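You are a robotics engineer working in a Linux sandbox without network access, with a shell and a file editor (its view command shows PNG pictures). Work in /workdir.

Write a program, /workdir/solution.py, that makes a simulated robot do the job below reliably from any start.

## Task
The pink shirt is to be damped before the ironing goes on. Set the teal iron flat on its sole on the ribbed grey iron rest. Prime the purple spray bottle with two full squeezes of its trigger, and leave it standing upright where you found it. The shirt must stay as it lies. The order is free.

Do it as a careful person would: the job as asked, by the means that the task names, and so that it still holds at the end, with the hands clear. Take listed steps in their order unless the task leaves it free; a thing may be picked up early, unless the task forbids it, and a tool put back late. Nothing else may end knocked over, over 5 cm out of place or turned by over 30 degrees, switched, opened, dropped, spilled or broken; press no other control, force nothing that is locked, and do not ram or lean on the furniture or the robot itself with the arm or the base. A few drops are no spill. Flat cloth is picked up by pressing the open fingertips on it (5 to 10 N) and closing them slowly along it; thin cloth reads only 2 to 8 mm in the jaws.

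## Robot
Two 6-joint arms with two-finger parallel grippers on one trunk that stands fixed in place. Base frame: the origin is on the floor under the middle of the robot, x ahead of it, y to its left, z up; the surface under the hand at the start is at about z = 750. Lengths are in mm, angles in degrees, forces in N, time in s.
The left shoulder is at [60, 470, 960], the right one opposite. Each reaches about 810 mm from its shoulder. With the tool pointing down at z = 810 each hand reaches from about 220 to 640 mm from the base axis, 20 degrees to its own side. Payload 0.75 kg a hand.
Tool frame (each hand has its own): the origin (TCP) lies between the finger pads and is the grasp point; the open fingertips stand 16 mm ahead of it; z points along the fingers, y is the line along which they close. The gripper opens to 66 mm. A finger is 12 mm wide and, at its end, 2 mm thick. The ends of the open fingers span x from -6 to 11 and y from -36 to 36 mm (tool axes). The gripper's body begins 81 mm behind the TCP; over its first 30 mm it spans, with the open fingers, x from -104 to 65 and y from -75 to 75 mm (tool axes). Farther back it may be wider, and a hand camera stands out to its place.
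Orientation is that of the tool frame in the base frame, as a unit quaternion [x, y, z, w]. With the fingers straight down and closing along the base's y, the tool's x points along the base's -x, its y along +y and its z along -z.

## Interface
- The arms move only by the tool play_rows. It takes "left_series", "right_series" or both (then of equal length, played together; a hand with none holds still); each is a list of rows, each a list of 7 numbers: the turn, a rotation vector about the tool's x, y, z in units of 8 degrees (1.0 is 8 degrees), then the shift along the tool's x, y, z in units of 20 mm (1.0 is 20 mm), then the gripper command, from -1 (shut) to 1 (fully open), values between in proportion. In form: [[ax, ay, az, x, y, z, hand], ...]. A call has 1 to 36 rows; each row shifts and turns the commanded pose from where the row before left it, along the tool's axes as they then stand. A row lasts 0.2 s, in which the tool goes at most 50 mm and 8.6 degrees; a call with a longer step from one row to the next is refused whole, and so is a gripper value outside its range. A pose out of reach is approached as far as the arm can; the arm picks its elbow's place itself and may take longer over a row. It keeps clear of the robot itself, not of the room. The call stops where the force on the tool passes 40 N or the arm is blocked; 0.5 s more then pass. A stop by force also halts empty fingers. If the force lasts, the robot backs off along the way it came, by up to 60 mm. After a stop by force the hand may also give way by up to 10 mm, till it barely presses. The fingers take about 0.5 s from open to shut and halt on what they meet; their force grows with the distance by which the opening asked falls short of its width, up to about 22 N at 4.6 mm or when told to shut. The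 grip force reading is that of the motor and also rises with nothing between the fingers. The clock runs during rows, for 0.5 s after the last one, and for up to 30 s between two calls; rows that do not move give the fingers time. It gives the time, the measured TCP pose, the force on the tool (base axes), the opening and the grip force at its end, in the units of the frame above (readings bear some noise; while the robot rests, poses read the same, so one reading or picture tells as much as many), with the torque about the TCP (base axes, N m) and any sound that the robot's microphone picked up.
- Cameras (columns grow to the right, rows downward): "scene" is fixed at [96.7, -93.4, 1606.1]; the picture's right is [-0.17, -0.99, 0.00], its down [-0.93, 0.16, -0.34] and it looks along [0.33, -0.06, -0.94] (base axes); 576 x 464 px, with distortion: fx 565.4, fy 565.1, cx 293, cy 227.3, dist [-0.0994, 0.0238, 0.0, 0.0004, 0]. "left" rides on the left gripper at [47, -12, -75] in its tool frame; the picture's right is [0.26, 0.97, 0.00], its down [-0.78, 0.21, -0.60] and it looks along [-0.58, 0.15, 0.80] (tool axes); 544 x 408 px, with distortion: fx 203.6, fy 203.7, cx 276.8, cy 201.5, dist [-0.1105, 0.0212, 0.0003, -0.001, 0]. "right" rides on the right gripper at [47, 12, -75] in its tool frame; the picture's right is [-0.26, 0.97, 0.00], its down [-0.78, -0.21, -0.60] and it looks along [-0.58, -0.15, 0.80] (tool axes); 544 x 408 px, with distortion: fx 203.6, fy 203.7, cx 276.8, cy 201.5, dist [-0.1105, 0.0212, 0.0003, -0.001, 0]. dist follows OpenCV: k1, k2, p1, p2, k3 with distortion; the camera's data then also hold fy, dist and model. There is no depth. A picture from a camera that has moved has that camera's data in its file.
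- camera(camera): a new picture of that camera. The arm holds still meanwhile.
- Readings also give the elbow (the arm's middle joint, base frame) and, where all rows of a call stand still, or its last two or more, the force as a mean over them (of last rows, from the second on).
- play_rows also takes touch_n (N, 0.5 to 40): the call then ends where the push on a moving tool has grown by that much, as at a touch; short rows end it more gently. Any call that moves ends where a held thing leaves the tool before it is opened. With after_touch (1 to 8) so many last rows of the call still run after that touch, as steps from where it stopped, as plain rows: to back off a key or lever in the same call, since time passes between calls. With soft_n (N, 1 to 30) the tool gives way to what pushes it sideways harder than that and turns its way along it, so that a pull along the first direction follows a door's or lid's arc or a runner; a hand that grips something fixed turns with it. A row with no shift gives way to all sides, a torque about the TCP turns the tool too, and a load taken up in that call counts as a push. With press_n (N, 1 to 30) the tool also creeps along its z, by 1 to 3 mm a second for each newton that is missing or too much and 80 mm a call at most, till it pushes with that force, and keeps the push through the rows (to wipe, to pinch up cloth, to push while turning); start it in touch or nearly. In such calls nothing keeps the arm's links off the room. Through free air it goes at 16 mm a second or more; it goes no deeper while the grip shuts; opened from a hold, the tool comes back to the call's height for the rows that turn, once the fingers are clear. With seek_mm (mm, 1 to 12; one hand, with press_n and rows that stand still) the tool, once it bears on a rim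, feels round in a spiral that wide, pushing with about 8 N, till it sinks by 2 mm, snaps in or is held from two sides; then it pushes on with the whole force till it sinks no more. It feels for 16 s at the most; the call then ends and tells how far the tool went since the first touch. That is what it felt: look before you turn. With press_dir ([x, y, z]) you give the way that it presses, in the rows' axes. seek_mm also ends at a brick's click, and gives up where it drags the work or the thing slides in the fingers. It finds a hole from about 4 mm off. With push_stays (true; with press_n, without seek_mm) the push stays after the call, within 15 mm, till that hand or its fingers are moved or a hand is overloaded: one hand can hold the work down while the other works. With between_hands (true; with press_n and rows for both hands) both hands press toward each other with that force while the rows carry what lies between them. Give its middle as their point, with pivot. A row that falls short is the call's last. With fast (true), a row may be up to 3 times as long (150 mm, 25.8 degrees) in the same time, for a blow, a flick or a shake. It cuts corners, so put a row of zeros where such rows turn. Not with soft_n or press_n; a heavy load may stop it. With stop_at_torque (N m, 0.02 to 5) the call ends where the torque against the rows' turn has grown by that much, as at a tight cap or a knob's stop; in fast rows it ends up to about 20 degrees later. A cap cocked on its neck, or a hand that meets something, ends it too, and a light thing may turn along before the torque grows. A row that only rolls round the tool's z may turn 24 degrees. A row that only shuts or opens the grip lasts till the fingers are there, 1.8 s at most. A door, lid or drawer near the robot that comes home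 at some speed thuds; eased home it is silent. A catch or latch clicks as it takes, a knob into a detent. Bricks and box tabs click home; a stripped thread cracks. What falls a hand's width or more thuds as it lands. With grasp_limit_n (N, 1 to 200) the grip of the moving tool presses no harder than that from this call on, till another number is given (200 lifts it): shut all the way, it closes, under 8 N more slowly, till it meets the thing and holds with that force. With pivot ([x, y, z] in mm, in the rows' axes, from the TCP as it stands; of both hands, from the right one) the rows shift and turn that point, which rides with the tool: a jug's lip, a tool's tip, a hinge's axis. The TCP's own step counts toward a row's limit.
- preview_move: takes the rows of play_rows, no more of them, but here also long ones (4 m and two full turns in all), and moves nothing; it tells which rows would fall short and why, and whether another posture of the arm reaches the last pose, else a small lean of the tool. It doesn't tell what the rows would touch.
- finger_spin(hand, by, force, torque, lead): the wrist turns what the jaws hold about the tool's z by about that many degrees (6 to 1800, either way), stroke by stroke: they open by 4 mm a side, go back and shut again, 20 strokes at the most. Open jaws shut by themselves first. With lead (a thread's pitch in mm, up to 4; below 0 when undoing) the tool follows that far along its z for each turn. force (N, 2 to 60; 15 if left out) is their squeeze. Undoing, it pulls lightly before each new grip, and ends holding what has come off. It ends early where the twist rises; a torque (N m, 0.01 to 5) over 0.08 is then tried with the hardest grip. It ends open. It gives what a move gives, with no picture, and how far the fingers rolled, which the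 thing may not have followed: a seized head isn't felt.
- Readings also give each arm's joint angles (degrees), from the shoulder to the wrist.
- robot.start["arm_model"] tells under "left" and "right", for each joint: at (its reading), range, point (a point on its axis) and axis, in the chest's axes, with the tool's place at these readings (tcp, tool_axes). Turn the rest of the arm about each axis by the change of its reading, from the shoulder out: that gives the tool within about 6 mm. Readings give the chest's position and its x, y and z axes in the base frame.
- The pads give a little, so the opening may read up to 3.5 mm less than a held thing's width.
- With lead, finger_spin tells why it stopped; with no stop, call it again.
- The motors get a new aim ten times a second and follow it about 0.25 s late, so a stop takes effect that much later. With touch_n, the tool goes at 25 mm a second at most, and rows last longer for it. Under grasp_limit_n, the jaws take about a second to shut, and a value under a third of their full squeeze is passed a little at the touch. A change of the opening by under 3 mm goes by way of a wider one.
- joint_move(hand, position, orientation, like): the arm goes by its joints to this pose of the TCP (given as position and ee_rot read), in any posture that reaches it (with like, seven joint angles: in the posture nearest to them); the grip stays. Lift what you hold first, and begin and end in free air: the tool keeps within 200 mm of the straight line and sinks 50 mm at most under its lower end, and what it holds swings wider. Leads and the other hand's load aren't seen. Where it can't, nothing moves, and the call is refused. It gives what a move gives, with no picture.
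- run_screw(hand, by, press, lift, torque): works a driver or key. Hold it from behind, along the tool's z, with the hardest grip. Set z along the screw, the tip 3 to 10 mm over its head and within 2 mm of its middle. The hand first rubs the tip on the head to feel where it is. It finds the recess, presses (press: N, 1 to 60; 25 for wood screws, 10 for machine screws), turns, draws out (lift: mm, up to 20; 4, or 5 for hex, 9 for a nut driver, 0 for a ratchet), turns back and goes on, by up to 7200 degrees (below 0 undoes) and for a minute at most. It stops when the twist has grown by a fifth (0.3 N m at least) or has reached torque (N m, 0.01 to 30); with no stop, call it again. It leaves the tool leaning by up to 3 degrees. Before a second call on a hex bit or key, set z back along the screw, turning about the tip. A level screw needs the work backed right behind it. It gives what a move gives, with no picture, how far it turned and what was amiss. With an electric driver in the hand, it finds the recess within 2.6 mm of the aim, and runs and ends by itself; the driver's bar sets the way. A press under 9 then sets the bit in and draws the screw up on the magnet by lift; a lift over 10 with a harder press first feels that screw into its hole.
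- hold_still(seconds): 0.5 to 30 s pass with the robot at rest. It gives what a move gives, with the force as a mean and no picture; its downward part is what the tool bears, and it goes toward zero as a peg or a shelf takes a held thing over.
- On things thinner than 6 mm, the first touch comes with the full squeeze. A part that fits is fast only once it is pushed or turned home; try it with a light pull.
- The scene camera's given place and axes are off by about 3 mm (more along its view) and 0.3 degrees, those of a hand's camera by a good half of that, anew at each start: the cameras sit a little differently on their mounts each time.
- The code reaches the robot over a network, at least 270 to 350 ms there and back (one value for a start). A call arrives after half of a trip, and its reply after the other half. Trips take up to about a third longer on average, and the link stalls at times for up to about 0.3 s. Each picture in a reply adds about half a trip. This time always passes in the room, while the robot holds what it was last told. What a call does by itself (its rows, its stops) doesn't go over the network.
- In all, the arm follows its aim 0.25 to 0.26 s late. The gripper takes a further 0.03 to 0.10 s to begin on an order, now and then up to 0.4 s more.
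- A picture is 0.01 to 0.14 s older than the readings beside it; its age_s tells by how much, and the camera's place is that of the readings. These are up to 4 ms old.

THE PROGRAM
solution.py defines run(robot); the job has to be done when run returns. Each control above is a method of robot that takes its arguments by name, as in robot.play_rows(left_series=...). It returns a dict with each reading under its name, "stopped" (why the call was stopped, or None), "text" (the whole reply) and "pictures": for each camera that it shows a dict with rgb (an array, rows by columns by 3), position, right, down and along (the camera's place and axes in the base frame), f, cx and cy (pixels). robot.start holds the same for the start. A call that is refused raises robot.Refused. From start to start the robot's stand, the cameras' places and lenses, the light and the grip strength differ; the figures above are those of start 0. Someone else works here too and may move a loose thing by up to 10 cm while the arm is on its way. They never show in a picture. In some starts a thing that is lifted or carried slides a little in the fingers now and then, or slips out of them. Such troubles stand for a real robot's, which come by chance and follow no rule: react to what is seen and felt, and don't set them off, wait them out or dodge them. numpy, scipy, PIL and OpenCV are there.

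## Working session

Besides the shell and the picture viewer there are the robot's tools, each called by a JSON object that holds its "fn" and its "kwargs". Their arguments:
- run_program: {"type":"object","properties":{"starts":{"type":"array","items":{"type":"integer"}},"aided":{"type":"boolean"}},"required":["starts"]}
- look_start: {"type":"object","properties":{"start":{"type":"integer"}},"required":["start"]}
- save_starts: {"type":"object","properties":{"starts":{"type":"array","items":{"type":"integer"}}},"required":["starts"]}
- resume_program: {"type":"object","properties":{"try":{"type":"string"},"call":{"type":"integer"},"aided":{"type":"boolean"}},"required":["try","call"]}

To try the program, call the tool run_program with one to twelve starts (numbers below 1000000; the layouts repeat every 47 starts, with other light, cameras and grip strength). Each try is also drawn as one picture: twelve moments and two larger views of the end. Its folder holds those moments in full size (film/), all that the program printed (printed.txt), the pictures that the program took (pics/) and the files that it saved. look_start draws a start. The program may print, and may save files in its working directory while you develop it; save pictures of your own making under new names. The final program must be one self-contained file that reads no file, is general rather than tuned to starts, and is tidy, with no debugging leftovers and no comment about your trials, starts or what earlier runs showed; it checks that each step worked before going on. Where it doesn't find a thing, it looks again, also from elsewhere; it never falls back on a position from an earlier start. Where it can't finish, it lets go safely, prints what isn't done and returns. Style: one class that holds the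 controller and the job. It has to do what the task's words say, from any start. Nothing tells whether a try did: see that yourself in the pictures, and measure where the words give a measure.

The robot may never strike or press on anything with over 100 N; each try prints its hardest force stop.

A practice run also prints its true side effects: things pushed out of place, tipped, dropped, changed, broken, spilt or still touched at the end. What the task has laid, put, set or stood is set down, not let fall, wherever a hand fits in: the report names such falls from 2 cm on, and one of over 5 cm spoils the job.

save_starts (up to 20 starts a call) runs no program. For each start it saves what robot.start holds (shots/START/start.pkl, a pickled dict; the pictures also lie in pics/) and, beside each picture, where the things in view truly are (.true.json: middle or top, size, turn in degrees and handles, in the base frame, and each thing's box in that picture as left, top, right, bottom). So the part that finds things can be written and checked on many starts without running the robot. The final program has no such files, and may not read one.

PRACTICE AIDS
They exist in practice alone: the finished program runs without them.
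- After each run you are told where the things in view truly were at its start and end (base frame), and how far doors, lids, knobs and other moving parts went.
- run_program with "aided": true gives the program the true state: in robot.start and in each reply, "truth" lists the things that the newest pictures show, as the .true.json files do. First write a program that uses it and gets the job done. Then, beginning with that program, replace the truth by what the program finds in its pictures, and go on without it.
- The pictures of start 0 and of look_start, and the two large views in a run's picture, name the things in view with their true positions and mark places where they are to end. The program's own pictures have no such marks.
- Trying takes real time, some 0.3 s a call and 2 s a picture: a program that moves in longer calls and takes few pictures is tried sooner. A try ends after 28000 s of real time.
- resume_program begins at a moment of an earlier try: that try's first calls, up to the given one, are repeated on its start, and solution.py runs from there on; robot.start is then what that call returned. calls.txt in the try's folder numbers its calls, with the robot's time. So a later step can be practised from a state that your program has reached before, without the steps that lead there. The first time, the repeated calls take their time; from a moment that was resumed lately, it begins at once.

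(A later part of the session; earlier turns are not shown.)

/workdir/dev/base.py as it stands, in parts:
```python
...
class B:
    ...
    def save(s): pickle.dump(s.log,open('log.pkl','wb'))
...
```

{"fn": "run_program", "kwargs": {"starts": [20011,31415,47003,58122,64007,77781,83456,91234,120345,250001,499999,777013]}}

```text
start 20011: the program ran to its end; ended at 141 s after 75 calls; force stops 0; side effects: none; picture: runs/031_start20011/film.png
truly, at the start (base frame, mm): iron middle [460.0, -57.0, 817.0], turned 179.0 degrees; silicone iron rest middle [360.0, -180.0, 755.0], turned -90.0 degrees; linen spray trigger middle [450.0, 89.0, 930.0], turned to -0.0 degrees (shut 0.0, open 20.0); linen spray middle [450.0, 58.0, 862.0], turned -90.0 degrees; heat dial middle [475.0, -57.0, 817.0], turned to 0.0 degrees (shut 0.0, open 270.0); cord guard middle [602.0, -60.0, 842.0], turned to -10.0 degrees (shut -10.0, open 100.0); iron plug middle [310.0, -470.0, 755.0], turned 0.0 degrees; socket switch middle [382.0, -463.0, 752.0], turned to 12.0 degrees (shut -12.0, open 12.0)
truly, at the end (base frame, mm): iron middle [348.0, -177.0, 820.0], turned 90.0 degrees; silicone iron rest middle [360.0, -180.0, 755.0], turned -90.0 degrees; linen spray trigger middle [452.0, 88.0, 930.0], turned to -0.0 degrees (shut 0.0, open 20.0); cord guard middle [349.0, -316.0, 861.0], turned to -7.6 degrees (shut -10.0, open 100.0); iron plug middle [310.0, -470.0, 755.0], turned 0.0 degrees; socket switch middle [382.0, -463.0, 752.0], turned to 12.0 degrees (shut -12.0, open 12.0); heat dial middle [348.0, -192.0, 822.0], turned to 0.0 degrees (shut 0.0, open 270.0)
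truly, parts that move: linen spray trigger turns from 0 (shut) to 20 (open) degrees: -0 at the start, -0 to 20 on the way, -0 at the end; heat dial turns from 0 (shut) to 270 (open) degrees: 0 at the start, 0 to 0 on the way, 0 at the end; cord guard turns from -10 (shut) to 100 (open) degrees: -10 at the start, -10 to -7.6 on the way, -7.6 at the end; socket switch turns from -12 (shut) to 12 (open) degrees: 12 at the start, 12 to 12 on the way, 12 at the end

start 31415: the program ran to its end; ended at 218 s after 105 calls; force stops 0; side effects: none; picture: runs/031_start31415/film.png
truly, at the start (base frame, mm): iron middle [560.0, -7.0, 817.0], turned 179.0 degrees; silicone iron rest middle [460.0, -130.0, 755.0], turned -90.0 degrees; linen spray trigger middle [550.0, 139.0, 930.0], turned to -0.0 degrees (shut 0.0, open 20.0); linen spray middle [550.0, 108.0, 862.0], turned -90.0 degrees; iron plug middle [410.0, -420.0, 755.0], turned 0.0 degrees; heat dial middle [575.0, -7.0, 817.0], turned to 0.0 degrees (shut 0.0, open 270.0); socket switch middle [482.0, -413.0, 752.0], turned to 12.0 degrees (shut -12.0, open 12.0); cord guard middle [702.0, -10.0, 842.0], turned to -10.0 degrees (shut -10.0, open 100.0)
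truly, at the end (base frame, mm): iron middle [460.0, -133.0, 820.0], turned 91.0 degrees; silicone iron rest middle [460.0, -130.0, 755.0], turned -90.0 degrees; linen spray trigger middle [549.0, 137.0, 930.0], turned to -0.0 degrees (shut 0.0, open 20.0); iron plug middle [410.0, -420.0, 755.0], turned 0.0 degrees; cord guard middle [461.0, -272.0, 862.0], turned to -6.1 degrees (shut -10.0, open 100.0); socket switch middle [482.0, -413.0, 752.0], turned to 12.0 degrees (shut -12.0, open 12.0)
truly, parts that move: linen spray trigger turns from 0 (shut) to 20 (open) degrees: -0 at the start, -0 to 20 on the way, -0 at the end; heat dial turns from 0 (shut) to 270 (open) degrees: 0 at the start, 0 to 0 on the way, 0 at the end; socket switch turns from -12 (shut) to 12 (open) degrees: 12 at the start, 12 to 12 on the way, 12 at the end; cord guard turns from -10 (shut) to 100 (open) degrees: -10 at the start, -10 to -5.5 on the way, -6.1 at the end

start 47003: the program ran to its end; ended at 143 s after 79 calls; force stops 0; side effects: none; picture: runs/031_start47003/film.png
truly, at the start (base frame, mm): iron middle [460.0, -57.0, 817.0], turned 179.0 degrees; silicone iron rest middle [360.0, -180.0, 755.0], turned -90.0 degrees; linen spray trigger middle [450.0, 89.0, 930.0], turned to -0.0 degrees (shut 0.0, open 20.0); heat dial middle [475.0, -57.0, 817.0], turned to 0.0 degrees (shut 0.0, open 270.0); linen spray middle [450.0, 58.0, 862.0], turned -90.0 degrees; cord guard middle [602.0, -60.0, 842.0], turned to -10.0 degrees (shut -10.0, open 100.0); iron plug middle [310.0, -470.0, 755.0], turned 0.0 degrees; socket switch middle [382.0, -463.0, 752.0], turned to 12.0 degrees (shut -12.0, open 12.0); iron cord middle [496.0, -409.0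, 616.0]
truly, at the end (base frame, mm): iron middle [362.0, -183.0, 820.0], turned 93.0 degrees; silicone iron rest middle [360.0, -180.0, 755.0], turned -90.0 degrees; linen spray trigger middle [449.0, 85.0, 930.0], turned to -0.0 degrees (shut 0.0, open 20.0); cord guard middle [370.0, -322.0, 861.0], turned to -8.2 degrees (shut -10.0, open 100.0); iron plug middle [310.0, -470.0, 755.0], turned 0.0 degrees; socket switch middle [382.0, -463.0, 752.0], turned to 12.0 degrees (shut -12.0, open 12.0); heat dial middle [363.0, -198.0, 822.0], turned to 0.0 degrees (shut 0.0, open 270.0)
truly, parts that move: linen spray trigger turns from 0 (shut) to 20 (open) degrees: -0 at the start, -0 to 20 on the way, -0 at the end; heat dial turns from 0 (shut) to 270 (open) degrees: 0 at the start, 0 to 0 on the way, 0 at the end; cord guard turns from -10 (shut) to 100 (open) degrees: -10 at the start, -10 to -8.2 on the way, -8.2 at the end; socket switch turns from -12 (shut) to 12 (open) degrees: 12 at the start, 12 to 12 on the way, 12 at the end

start 58122: the program ran to its end; ended at 224 s after 105 calls; force stops 0; side effects: none; picture: runs/031_start58122/film.png
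truly, at the start (base frame, mm): iron middle [560.0, -7.0, 817.0], turned 179.0 degrees; silicone iron rest middle [460.0, -130.0, 755.0], turned -90.0 degrees; linen spray trigger middle [550.0, 139.0, 930.0], turned to -0.0 degrees (shut 0.0, open 20.0); linen spray middle [550.0, 108.0, 862.0], turned -90.0 degrees; heat dial middle [575.0, -7.0, 817.0], turned to 0.0 degrees (shut 0.0, open 270.0); iron plug middle [410.0, -420.0, 755.0], turned 0.0 degrees; socket switch middle [482.0, -413.0, 752.0], turned to 12.0 degrees (shut -12.0, open 12.0); cord guard middle [702.0, -10.0, 842.0], turned to -10.0 degrees (shut -10.0, open 100.0)
truly, at the end (base frame, mm): iron middle [461.0, -133.0, 820.0], turned 91.0 degrees; silicone iron rest middle [459.0, -131.0, 755.0], turned -90.0 degrees; linen spray trigger middle [549.0, 135.0, 930.0], turned to -0.0 degrees (shut 0.0, open 20.0); iron plug middle [410.0, -420.0, 755.0], turned 0.0 degrees; cord guard middle [463.0, -272.0, 861.0], turned to -8.2 degrees (shut -10.0, open 100.0); socket switch middle [482.0, -413.0, 752.0], turned to 12.0 degrees (shut -12.0, open 12.0)
truly, parts that move: linen spray trigger turns from 0 (shut) to 20 (open) degrees: -0 at the start, -0 to 20 on the way, -0 at the end; heat dial turns from 0 (shut) to 270 (open) degrees: 0 at the start, 0 to 0 on the way, 0 at the end; socket switch turns from -12 (shut) to 12 (open) degrees: 12 at the start, 12 to 12 on the way, 12 at the end; cord guard turns from -10 (shut) to 100 (open) degrees: -10 at the start, -10 to -5.6 on the way, -8.2 at the end

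start 64007: the program ran to its end; ended at 153 s after 76 calls; force stops 0; side effects: none; picture: runs/031_start64007/film.png
truly, at the start (base frame, mm): iron middle [510.0, -57.0, 817.0], turned 179.0 degrees; silicone iron rest middle [410.0, -180.0, 755.0], turned -90.0 degrees; linen spray trigger middle [500.0, 89.0, 930.0], turned to -0.0 degrees (shut 0.0, open 20.0); heat dial middle [525.0, -57.0, 817.0], turned to 0.0 degrees (shut 0.0, open 270.0); linen spray middle [500.0, 58.0, 862.0], turned -90.0 degrees; iron plug middle [360.0, -470.0, 755.0], turned 0.0 degrees; socket switch middle [432.0, -463.0, 752.0], turned to 12.0 degrees (shut -12.0, open 12.0); cord guard middle [652.0, -60.0, 842.0], turned to -10.0 degrees (shut -10.0, open 100.0)
truly, at the end (base frame, mm): iron middle [419.0, -181.0, 820.0], turned 90.0 degrees; silicone iron rest middle [409.0, -181.0, 755.0], turned -90.0 degrees; linen spray trigger middle [497.0, 97.0, 930.0], turned to -0.0 degrees (shut 0.0, open 20.0); cord guard middle [420.0, -320.0, 862.0], turned to -6.1 degrees (shut -10.0, open 100.0); iron plug middle [360.0, -470.0, 755.0], turned 0.0 degrees; socket switch middle [432.0, -463.0, 752.0], turned to 12.0 degrees (shut -12.0, open 12.0); heat dial middle [419.0, -196.0, 822.0], turned to 0.0 degrees (shut 0.0, open 270.0)
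truly, parts that move: linen spray trigger turns from 0 (shut) to 20 (open) degrees: -0 at the start, -0 to 20 on the way, -0 at the end; heat dial turns from 0 (shut) to 270 (open) degrees: 0 at the start, 0 to 0 on the way, 0 at the end; socket switch turns from -12 (shut) to 12 (open) degrees: 12 at the start, 12 to 12 on the way, 12 at the end; cord guard turns from -10 (shut) to 100 (open) degrees: -10 at the start, -10 to -6.1 on the way, -6.1 at the end

start 77781: the program ran to its end; ended at 156 s after 80 calls; force stops 0; side effects: none; picture: runs/031_start77781/film.png
truly, at the start (base frame, mm): iron middle [510.0, -7.0, 817.0], turned 179.0 degrees; silicone iron rest middle [410.0, -130.0, 755.0], turned -90.0 degrees; linen spray trigger middle [500.0, 139.0, 930.0], turned to -0.0 degrees (shut 0.0, open 20.0); linen spray middle [500.0, 108.0, 862.0], turned -90.0 degrees; heat dial middle [525.0, -7.0, 817.0], turned to 0.0 degrees (shut 0.0, open 270.0); cord guard middle [652.0, -10.0, 842.0], turned to -10.0 degrees (shut -10.0, open 100.0); iron plug middle [360.0, -420.0, 755.0], turned 0.0 degrees; socket switch middle [432.0, -413.0, 752.0], turned to 12.0 degrees (shut -12.0, open 12.0)
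truly, at the end (base frame, mm): iron middle [416.0, -134.0, 820.0], turned 89.0 degrees; silicone iron rest middle [410.0, -130.0, 755.0], turned -90.0 degrees; linen spray trigger middle [500.0, 144.0, 930.0], turned to -0.0 degrees (shut 0.0, open 20.0); cord guard middle [413.0, -273.0, 863.0], turned to -5.2 degrees (shut -10.0, open 100.0); iron plug middle [360.0, -420.0, 755.0], turned 0.0 degrees; socket switch middle [432.0, -413.0, 752.0], turned to 12.0 degrees (shut -12.0, open 12.0)
truly, parts that move: linen spray trigger turns from 0 (shut) to 20 (open) degrees: -0 at the start, -0 to 20 on the way, -0 at the end; heat dial turns from 0 (shut) to 270 (open) degrees: 0 at the start, 0 to 0 on the way, 0 at the end; cord guard turns from -10 (shut) to 100 (open) degrees: -10 at the start, -10 to -5.2 on the way, -5.2 at the end; socket switch turns from -12 (shut) to 12 (open) degrees: 12 at the start, 12 to 12 on the way, 12 at the end

start 83456: the program ran to its end; ended at 146 s after 76 calls; force stops 0; side effects: none; picture: runs/031_start83456/film.png
truly, at the start (base frame, mm): iron middle [560.0, -57.0, 817.0], turned 179.0 degrees; silicone iron rest middle [460.0, -180.0, 755.0], turned -90.0 degrees; linen spray trigger middle [550.0, 89.0, 930.0], turned to -0.0 degrees (shut 0.0, open 20.0); linen spray middle [550.0, 58.0, 862.0], turned -90.0 degrees; heat dial middle [575.0, -57.0, 817.0], turned to 0.0 degrees (shut 0.0, open 270.0); cord guard middle [702.0, -60.0, 842.0], turned to -10.0 degrees (shut -10.0, open 100.0); iron plug middle [410.0, -470.0, 755.0], turned 0.0 degrees
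truly, at the end (base frame, mm): iron middle [458.0, -194.0, 820.0], turned 92.0 degrees; silicone iron rest middle [460.0, -180.0, 755.0], turned -90.0 degrees; linen spray trigger middle [550.0, 92.0, 930.0], turned to -0.0 degrees (shut 0.0, open 20.0); cord guard middle [462.0, -333.0, 862.0], turned to -7.2 degrees (shut -10.0, open 100.0); iron plug middle [410.0, -470.0, 755.0], turned 0.0 degrees; socket switch middle [482.0, -463.0, 752.0], turned to 12.0 degrees (shut -12.0, open 12.0); heat dial middle [458.0, -209.0, 822.0], turned to 0.0 degrees (shut 0.0, open 270.0)
truly, parts that move: linen spray trigger turns from 0 (shut) to 20 (open) degrees: -0 at the start, -0 to 20 on the way, -0 at the end; heat dial turns from 0 (shut) to 270 (open) degrees: 0 at the start, 0 to 0 on the way, 0 at the end; cord guard turns from -10 (shut) to 100 (open) degrees: -10 at the start, -10 to -4.4 on the way, -7.2 at the end; socket switch turns from -12 (shut) to 12 (open) degrees: 12 at the start, 12 to 12 on the way, 12 at the end

start 91234: the program ran to its end; ended at 170 s after 82 calls; force stops 0; side effects: none; picture: runs/031_start91234/film.png
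truly, at the start (base frame, mm): iron middle [560.0, -7.0, 817.0], turned 179.0 degrees; silicone iron rest middle [460.0, -130.0, 755.0], turned -90.0 degrees; linen spray trigger middle [550.0, 139.0, 930.0], turned to -0.0 degrees (shut 0.0, open 20.0); linen spray middle [550.0, 108.0, 862.0], turned -90.0 degrees; heat dial middle [575.0, -7.0, 817.0], turned to 0.0 degrees (shut 0.0, open 270.0); iron plug middle [410.0, -420.0, 755.0], turned 0.0 degrees; socket switch middle [482.0, -413.0, 752.0], turned to 12.0 degrees (shut -12.0, open 12.0); cord guard middle [702.0, -10.0, 842.0], turned to -10.0 degrees (shut -10.0, open 100.0)
truly, at the end (base frame, mm): iron middle [449.0, -132.0, 820.0], turned 95.0 degrees; silicone iron rest middle [460.0, -130.0, 755.0], turned -90.0 degrees; linen spray trigger middle [537.0, 144.0, 930.0], turned to -0.0 degrees (shut 0.0, open 20.0); iron plug middle [410.0, -420.0, 755.0], turned 0.0 degrees; cord guard middle [461.0, -270.0, 861.0], turned to -8.2 degrees (shut -10.0, open 100.0); socket switch middle [482.0, -413.0, 752.0], turned to 12.0 degrees (shut -12.0, open 12.0)
truly, parts that move: linen spray trigger turns from 0 (shut) to 20 (open) degrees: -0 at the start, -0 to 20 on the way, -0 at the end; heat dial turns from 0 (shut) to 270 (open) degrees: 0 at the start, 0 to 0 on the way, 0 at the end; socket switch turns from -12 (shut) to 12 (open) degrees: 12 at the start, 12 to 12 on the way, 12 at the end; cord guard turns from -10 (shut) to 100 (open) degrees: -10 at the start, -10 to -8.1 on the way, -8.2 at the end

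start 120345: the program ran to its end; ended at 157 s after 76 calls; force stops 0; side effects: none; picture: runs/031_start120345/film.png
truly, at the start (base frame, mm): iron middle [560.0, -7.0, 817.0], turned 179.0 degrees; silicone iron rest middle [460.0, -130.0, 755.0], turned -90.0 degrees; linen spray trigger middle [550.0, 139.0, 930.0], turned to -0.0 degrees (shut 0.0, open 20.0); linen spray middle [550.0, 108.0, 862.0], turned -90.0 degrees; heat dial middle [575.0, -7.0, 817.0], turned to 0.0 degrees (shut 0.0, open 270.0); iron plug middle [410.0, -420.0, 755.0], turned 0.0 degrees; socket switch middle [482.0, -413.0, 752.0], turned to 12.0 degrees (shut -12.0, open 12.0); cord guard middle [702.0, -10.0, 842.0], turned to -10.0 degrees (shut -10.0, open 100.0)
truly, at the end (base frame, mm): iron middle [455.0, -136.0, 820.0], turned 93.0 degrees; silicone iron rest middle [460.0, -130.0, 755.0], turned -90.0 degrees; linen spray trigger middle [547.0, 141.0, 930.0], turned to -0.0 degrees (shut 0.0, open 20.0); cord guard middle [461.0, -275.0, 863.0], turned to -3.9 degrees (shut -10.0, open 100.0); iron plug middle [410.0, -420.0, 755.0], turned 0.0 degrees; socket switch middle [482.0, -413.0, 752.0], turned to 12.0 degrees (shut -12.0, open 12.0)
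truly, parts that move: linen spray trigger turns from 0 (shut) to 20 (open) degrees: -0 at the start, -0 to 20 on the way, -0 at the end; heat dial turns from 0 (shut) to 270 (open) degrees: 0 at the start, 0 to 0 on the way, 0 at the end; socket switch turns from -12 (shut) to 12 (open) degrees: 12 at the start, 12 to 12 on the way, 12 at the end; cord guard turns from -10 (shut) to 100 (open) degrees: -10 at the start, -10 to -3.9 on the way, -3.9 at the end

start 250001: the program ran to its end; ended at 147 s after 75 calls; force stops 0; side effects: none; picture: runs/031_start250001/film.png
truly, at the start (base frame, mm): iron middle [560.0, -57.0, 817.0], turned 179.0 degrees; silicone iron rest middle [460.0, -180.0, 755.0], turned -90.0 degrees; linen spray trigger middle [550.0, 89.0, 930.0], turned to -0.0 degrees (shut 0.0, open 20.0); linen spray middle [550.0, 58.0, 862.0], turned -90.0 degrees; iron plug middle [410.0, -470.0, 755.0], turned 0.0 degrees; socket switch middle [482.0, -463.0, 752.0], turned to 12.0 degrees (shut -12.0, open 12.0); heat dial middle [575.0, -57.0, 817.0], turned to 0.0 degrees (shut 0.0, open 270.0); cord guard middle [702.0, -60.0, 842.0], turned to -10.0 degrees (shut -10.0, open 100.0)
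truly, at the end (base frame, mm): iron middle [469.0, -182.0, 820.0], turned 87.0 degrees; silicone iron rest middle [459.0, -180.0, 755.0], turned -90.0 degrees; linen spray trigger middle [550.0, 92.0, 930.0], turned to -0.0 degrees (shut 0.0, open 20.0); cord guard middle [463.0, -320.0, 862.0], turned to -5.5 degrees (shut -10.0, open 100.0); iron plug middle [410.0, -470.0, 755.0], turned 0.0 degrees; socket switch middle [482.0, -463.0, 752.0], turned to 12.0 degrees (shut -12.0, open 12.0); heat dial middle [469.0, -197.0, 822.0], turned to 0.0 degrees (shut 0.0, open 270.0)
truly, parts that move: linen spray trigger turns from 0 (shut) to 20 (open) degrees: -0 at the start, -0 to 20 on the way, -0 at the end; socket switch turns from -12 (shut) to 12 (open) degrees: 12 at the start, 12 to 12 on the way, 12 at the end; heat dial turns from 0 (shut) to 270 (open) degrees: 0 at the start, 0 to 0 on the way, 0 at the end; cord guard turns from -10 (shut) to 100 (open) degrees: -10 at the start, -10 to -2.7 on the way, -5.5 at the end

start 499999: the program ran to its end; ended at 163 s after 77 calls; force stops 0; side effects: none; picture: runs/031_start499999/film.png
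truly, at the start (base frame, mm): iron middle [560.0, -7.0, 817.0], turned 179.0 degrees; silicone iron rest middle [460.0, -130.0, 755.0], turned -90.0 degrees; linen spray trigger middle [550.0, 139.0, 930.0], turned to -0.0 degrees (shut 0.0, open 20.0); linen spray middle [550.0, 108.0, 862.0], turned -90.0 degrees; heat dial middle [575.0, -7.0, 817.0], turned to 0.0 degrees (shut 0.0, open 270.0); iron plug middle [410.0, -420.0, 755.0], turned 0.0 degrees
truly, at the end (base frame, mm): iron middle [466.0, -131.0, 820.0], turned 87.0 degrees; silicone iron rest middle [460.0, -130.0, 755.0], turned -90.0 degrees; linen spray trigger middle [546.0, 147.0, 930.0], turned to -0.0 degrees (shut 0.0, open 20.0); iron plug middle [410.0, -420.0, 755.0], turned 0.0 degrees; cord guard middle [459.0, -270.0, 863.0], turned to -5.3 degrees (shut -10.0, open 100.0); socket switch middle [482.0, -413.0, 752.0], turned to 12.0 degrees (shut -12.0, open 12.0)
truly, parts that move: linen spray trigger turns from 0 (shut) to 20 (open) degrees: -0 at the start, -0 to 20 on the way, -0 at the end; heat dial turns from 0 (shut) to 270 (open) degrees: 0 at the start, 0 to 0 on the way, 0 at the end; socket switch turns from -12 (shut) to 12 (open) degrees: 12 at the start, 12 to 12 on the way, 12 at the end; cord guard turns from -10 (shut) to 100 (open) degrees: -10 at the start, -10 to -5.3 on the way, -5.3 at the end

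start 777013: the program ran to its end; ended at 137 s after 71 calls; force stops 0; side effects: none; picture: runs/031_start777013/film.png
truly, at the start (base frame, mm): iron middle [460.0, -57.0, 817.0], turned 179.0 degrees; silicone iron rest middle [360.0, -180.0, 755.0], turned -90.0 degrees; linen spray trigger middle [450.0, 89.0, 930.0], turned to -0.0 degrees (shut 0.0, open 20.0); heat dial middle [475.0, -57.0, 817.0], turned to 0.0 degrees (shut 0.0, open 270.0); linen spray middle [450.0, 58.0, 862.0], turned -90.0 degrees; cord guard middle [602.0, -60.0, 842.0], turned to -10.0 degrees (shut -10.0, open 100.0); iron plug middle [310.0, -470.0, 755.0], turned 0.0 degrees; socket switch middle [382.0, -463.0, 752.0], turned to 12.0 degrees (shut -12.0, open 12.0)
truly, at the end (base frame, mm): iron middle [351.0, -177.0, 820.0], turned 88.0 degrees; silicone iron rest middle [360.0, -180.0, 755.0], turned -90.0 degrees; linen spray trigger middle [452.0, 89.0, 930.0], turned to -0.0 degrees (shut 0.0, open 20.0); cord guard middle [346.0, -315.0, 862.0], turned to -6.1 degrees (shut -10.0, open 100.0); iron plug middle [310.0, -470.0, 755.0], turned 0.0 degrees; socket switch middle [382.0, -463.0, 752.0], turned to 12.0 degrees (shut -12.0, open 12.0); heat dial middle [350.0, -191.0, 822.0], turned to 0.0 degrees (shut 0.0, open 270.0)
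truly, parts that move: linen spray trigger turns from 0 (shut) to 20 (open) degrees: -0 at the start, -0 to 20 on the way, -0 at the end; heat dial turns from 0 (shut) to 270 (open) degrees: 0 at the start, 0 to 0 on the way, 0 at the end; cord guard turns from -10 (shut) to 100 (open) degrees: -10 at the start, -10 to -6.1 on the way, -6.1 at the end; socket switch turns from -12 (shut) to 12 (open) degrees: 12 at the start, 12 to 12 on the way, 12 at the end
```

```bash
cd /workdir && for d in runs/031_*; do echo "== $d: $(wc -c < $d/printed.txt) bytes; clicks $(grep -c -i click $d/calls.txt)"; cat $d/printed.txt; done; ls runs/031_start31415 runs/031_start31415/film; sed -n 1,8p runs/031_start31415/calls.txt | cut -c1-250
```

```text
== runs/031_start120345: 0 bytes; clicks 0
== runs/031_start20011: 0 bytes; clicks 0
== runs/031_start250001: 0 bytes; clicks 0
== runs/031_start31415: 0 bytes; clicks 0
== runs/031_start47003: 0 bytes; clicks 0
== runs/031_start499999: 0 bytes; clicks 0
== runs/031_start58122: 0 bytes; clicks 0
== runs/031_start64007: 0 bytes; clicks 0
== runs/031_start777013: 0 bytes; clicks 0
== runs/031_start77781: 0 bytes; clicks 0
== runs/031_start83456: 0 bytes; clicks 0
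== runs/031_start91234: 0 bytes; clicks 0
runs/031_start31415:
calls.txt
film
film.png
pics
printed.txt
solution.py

runs/031_start31415/film:
00_0s.png
01_25s.png
02_39s.png
03_59s.png
04_78s.png
05_93s.png
06_115s.png
07_130s.png
08_152s.png
09_174s.png
10_206s.png
11_218s.png
1 3.5 s play_rows
2 6.9 s play_rows
3 7.2 s camera
4 24.5 s preview_move
5 30.8 s play_rows
6 31.2 s camera
7 33.8 s play_rows
8 34.1 s camera
```

View /workdir/runs/031_start31415/film.png

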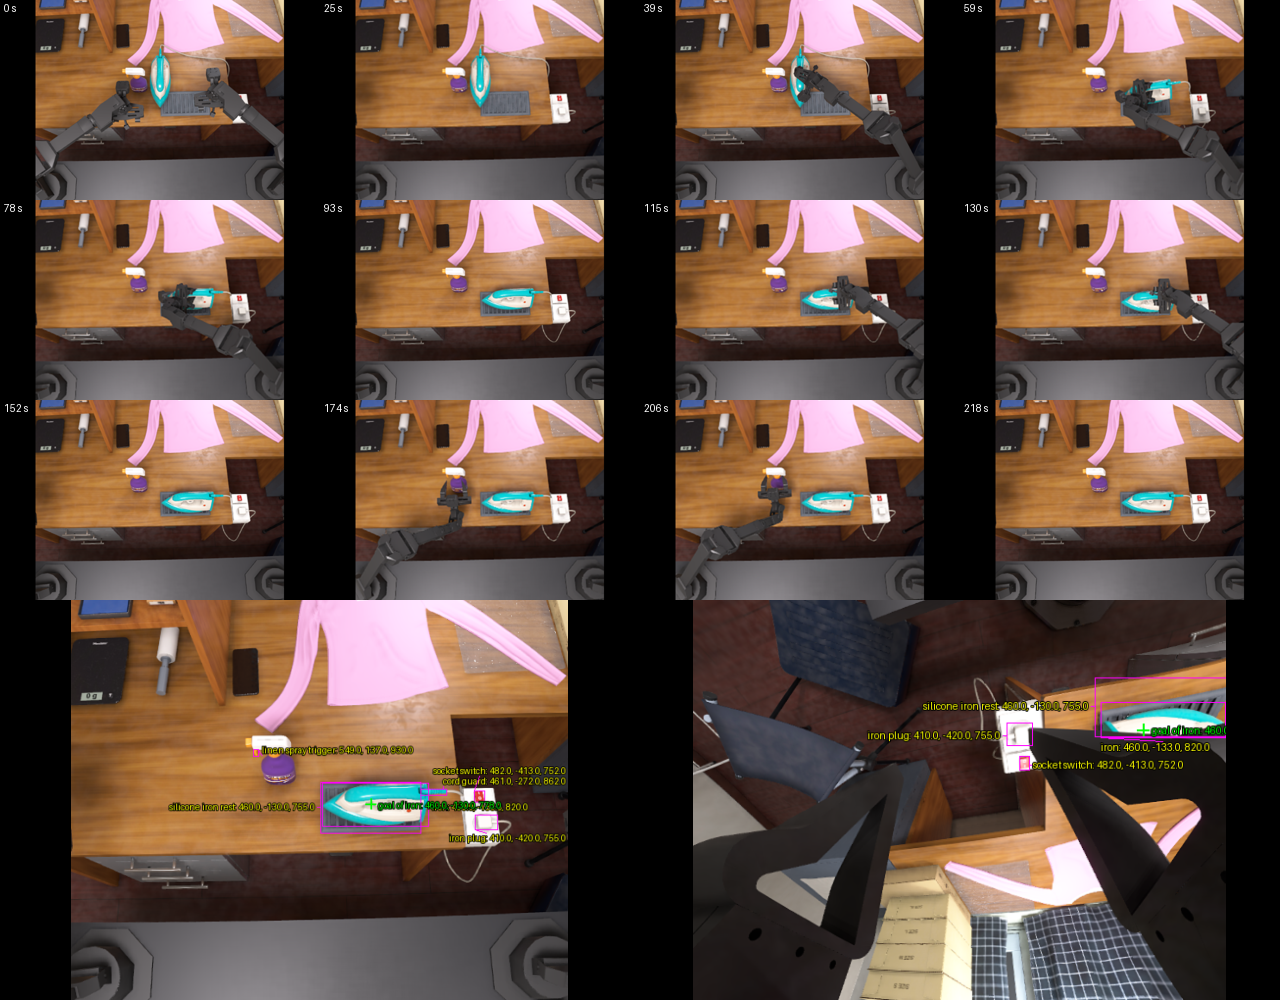

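```bash
cd /workdir && cat > dev/ends.py <<'EOF'
import sys, glob
from PIL import Image, ImageDraw
run = sys.argv[1]
ds = sorted(glob.glob(f'runs/{run}_*'))
W, H = 400, 322
sheet = Image.new('RGB', (W * 4, H * ((len(ds) + 3) // 4)))
for i, d in enumerate(ds):
    f = sorted(glob.glob(d + '/film/*.png'))[-1]
    im = Image.open(f).convert('RGB').resize((W, H))
    ImageDraw.Draw(im).text((4, 4), d.split('_')[-1], fill='yellow')
    sheet.paste(im, (W * (i % 4), H * (i // 4)))
sheet.save(f'view/ends_{run}.png')
EOF
python dev/ends.py 031; cat dev/wrap.py
```

```text
# ---- development wrapper ----
import pickle, time, sys
np.set_printoptions(precision=1, suppress=True, linewidth=200)
LOG = []; EV = []; HID = {}
import builtins
_F = open("log.txt", "w")
def print(*a):
    builtins.print(*a, file=_F, flush=True)
    if str(a[0]).startswith(("Setback", "Not done", "The ", "RES")): builtins.print(*[str(x)[:150] for x in a])
def _where():
    f = sys._getframe(2); names = []
    while f and len(names) < 4:
        if f.f_code.co_name not in ("play", "go", "nudge", "look", "wrapped", "work", "run", "_run", "grip", "<module>", "_run_code", "_run_module_as_main"): names.append(f.f_code.co_name)
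        if f.f_code.co_name == "work": break
        f = f.f_back
    return "<".join(names)
def _truth(r):
    T = {t["name"]: t for t in r.get("truth", [])}; out = ""
    for n, k in (("iron", "I"), ("linen spray", "B"), ("silicone iron rest", "R")):
        if n in T: t = T[n]; out += f" {k}{[int(x) for x in t['centre']]} y{t['yaw']:.0f} t{t['tilt']}" + (f" z{t['foot_top_z'][0]:.0f}" if k == "I" else "")
    if "linen spray trigger" in T: out += f" trig {T['linen spray trigger']['now']}"
    return out
class Proxy:
    def __init__(s, r): s.r = r; s.start = r.start; s.Refused = r.Refused; s.state = r.start
    def play_rows(s, **k):
        r = s.state = s.r.play_rows(**k); h = "left" if "left_series" in k else "right"
        extra = [l for l in r["text"].split("\n") if not l.startswith(("left_", "right_", "chest", "time", "left joints", "right joints", "stops so far"))]
        print(f"  . {r['time']:.1f} {_where()} {h[0]} n{len(k[h + '_series'])}", np.array(r[h + "_position"]), "F", np.array(r[h + "_contact_force"]).round().astype(int), "w", r[h + "_width"], r[h + "_grasp_force"], np.delete(r[h + "_joint angles"], 2), _truth(r), extra or "")
        return r
    def camera(s, camera):
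        r = s.r.camera(camera=camera); LOG.append((_where(), camera, r, {k: v for k, v in s.state.items() if k != "pictures"}))
        print("PIC", len(LOG) - 1, camera, _where(), _truth(r)); return r
    def preview_move(s, **k):
        r = s.r.preview_move(**k); print("PREVIEW", r["text"][:300].replace("\n", " | ")); return r
    def __getattr__(s, n): return getattr(s.r, n)
def _p(T): return f"{T[:3, 3]} yaw {heading(T):.1f} tilt {tilt(T):.1f}"
def _hook(name, show, owner=None):
    f = getattr(owner, name) if owner else globals()[name]
    def wrapped(*a, **k):
        out = f(*a, **k); show(out, *a, **k); return out
    setattr(owner, name, wrapped) if owner else globals().__setitem__(name, wrapped)
def _tr(out, p, shape, guess, *a, **k):
    EV.append((len(LOG) - 1, len(shape[0]), guess, out)); HID[len(LOG) - 1] = p["hidden"]; print("   track", _p(out[0]), f"share {out[1]:.2f} change", difference(out[0], guess))
    if LOG[-1][1] != "scene" and len(shape[0]) == len(J.shapes["bottle"][0]):
        off = np.zeros(3); rel = inverse(out[0]) @ J.pose(LOG[-1][1]) @ shift(*off)
        print("      jaws in bottle", difference(rel, turn(z=-90) @ turn(y=90)), "off", off)
def _se(out, p, shape, colour, *a, **k):
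    EV.append((len(LOG) - 1, len(shape[0]), None, out)); print("   search", colour, _p(out[0]) if out[0] is not None else None, f"share {out[1]:.2f}")
_hook("track", _tr); _hook("search", _se)
_hook("settle", lambda out, s, hand, target, *a, **k: print("   settled", out, difference(target, s.pose(hand)), "sag", np.delete(s.sag[hand], 2)), Job)
_hook("plan_iron", lambda out, s: print("PLAN", out[0], Rotation.from_matrix((out[1] @ inverse(s.DOWN))[:3, :3]).as_euler("XYZ", degrees=True), len(out[2]), _p(out[2][-1])), Job)
_hook("plan_bottle", lambda out, s: print("PLAN", out), Job)
def run(robot):
    global J
    try:
        J = Job(Proxy(robot)); J.work()
        if J.places: print("RES iron", (inverse(J.places["rest"]) @ J.places["iron"])[:2, 3], "bottle", difference(J.places["bottle"], J.bottle_home)[[0, 1, 5]] if J.bottle_home is not None else None, "squeezes", J.squeezes, "clicks", J.clicks)
    finally:
        pickle.dump(LOG, open("log.pkl", "wb")); pickle.dump(EV, open("ev.pkl", "wb")); pickle.dump(HID, open("hid.pkl", "wb"))
_hook("go", lambda out, s, hand, *a, **k: print("      sag", np.delete(s.sag[hand], 2), "err", difference(a[-1], s.pose(hand))) if s.opening[hand] == 0 else None, Job)
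```

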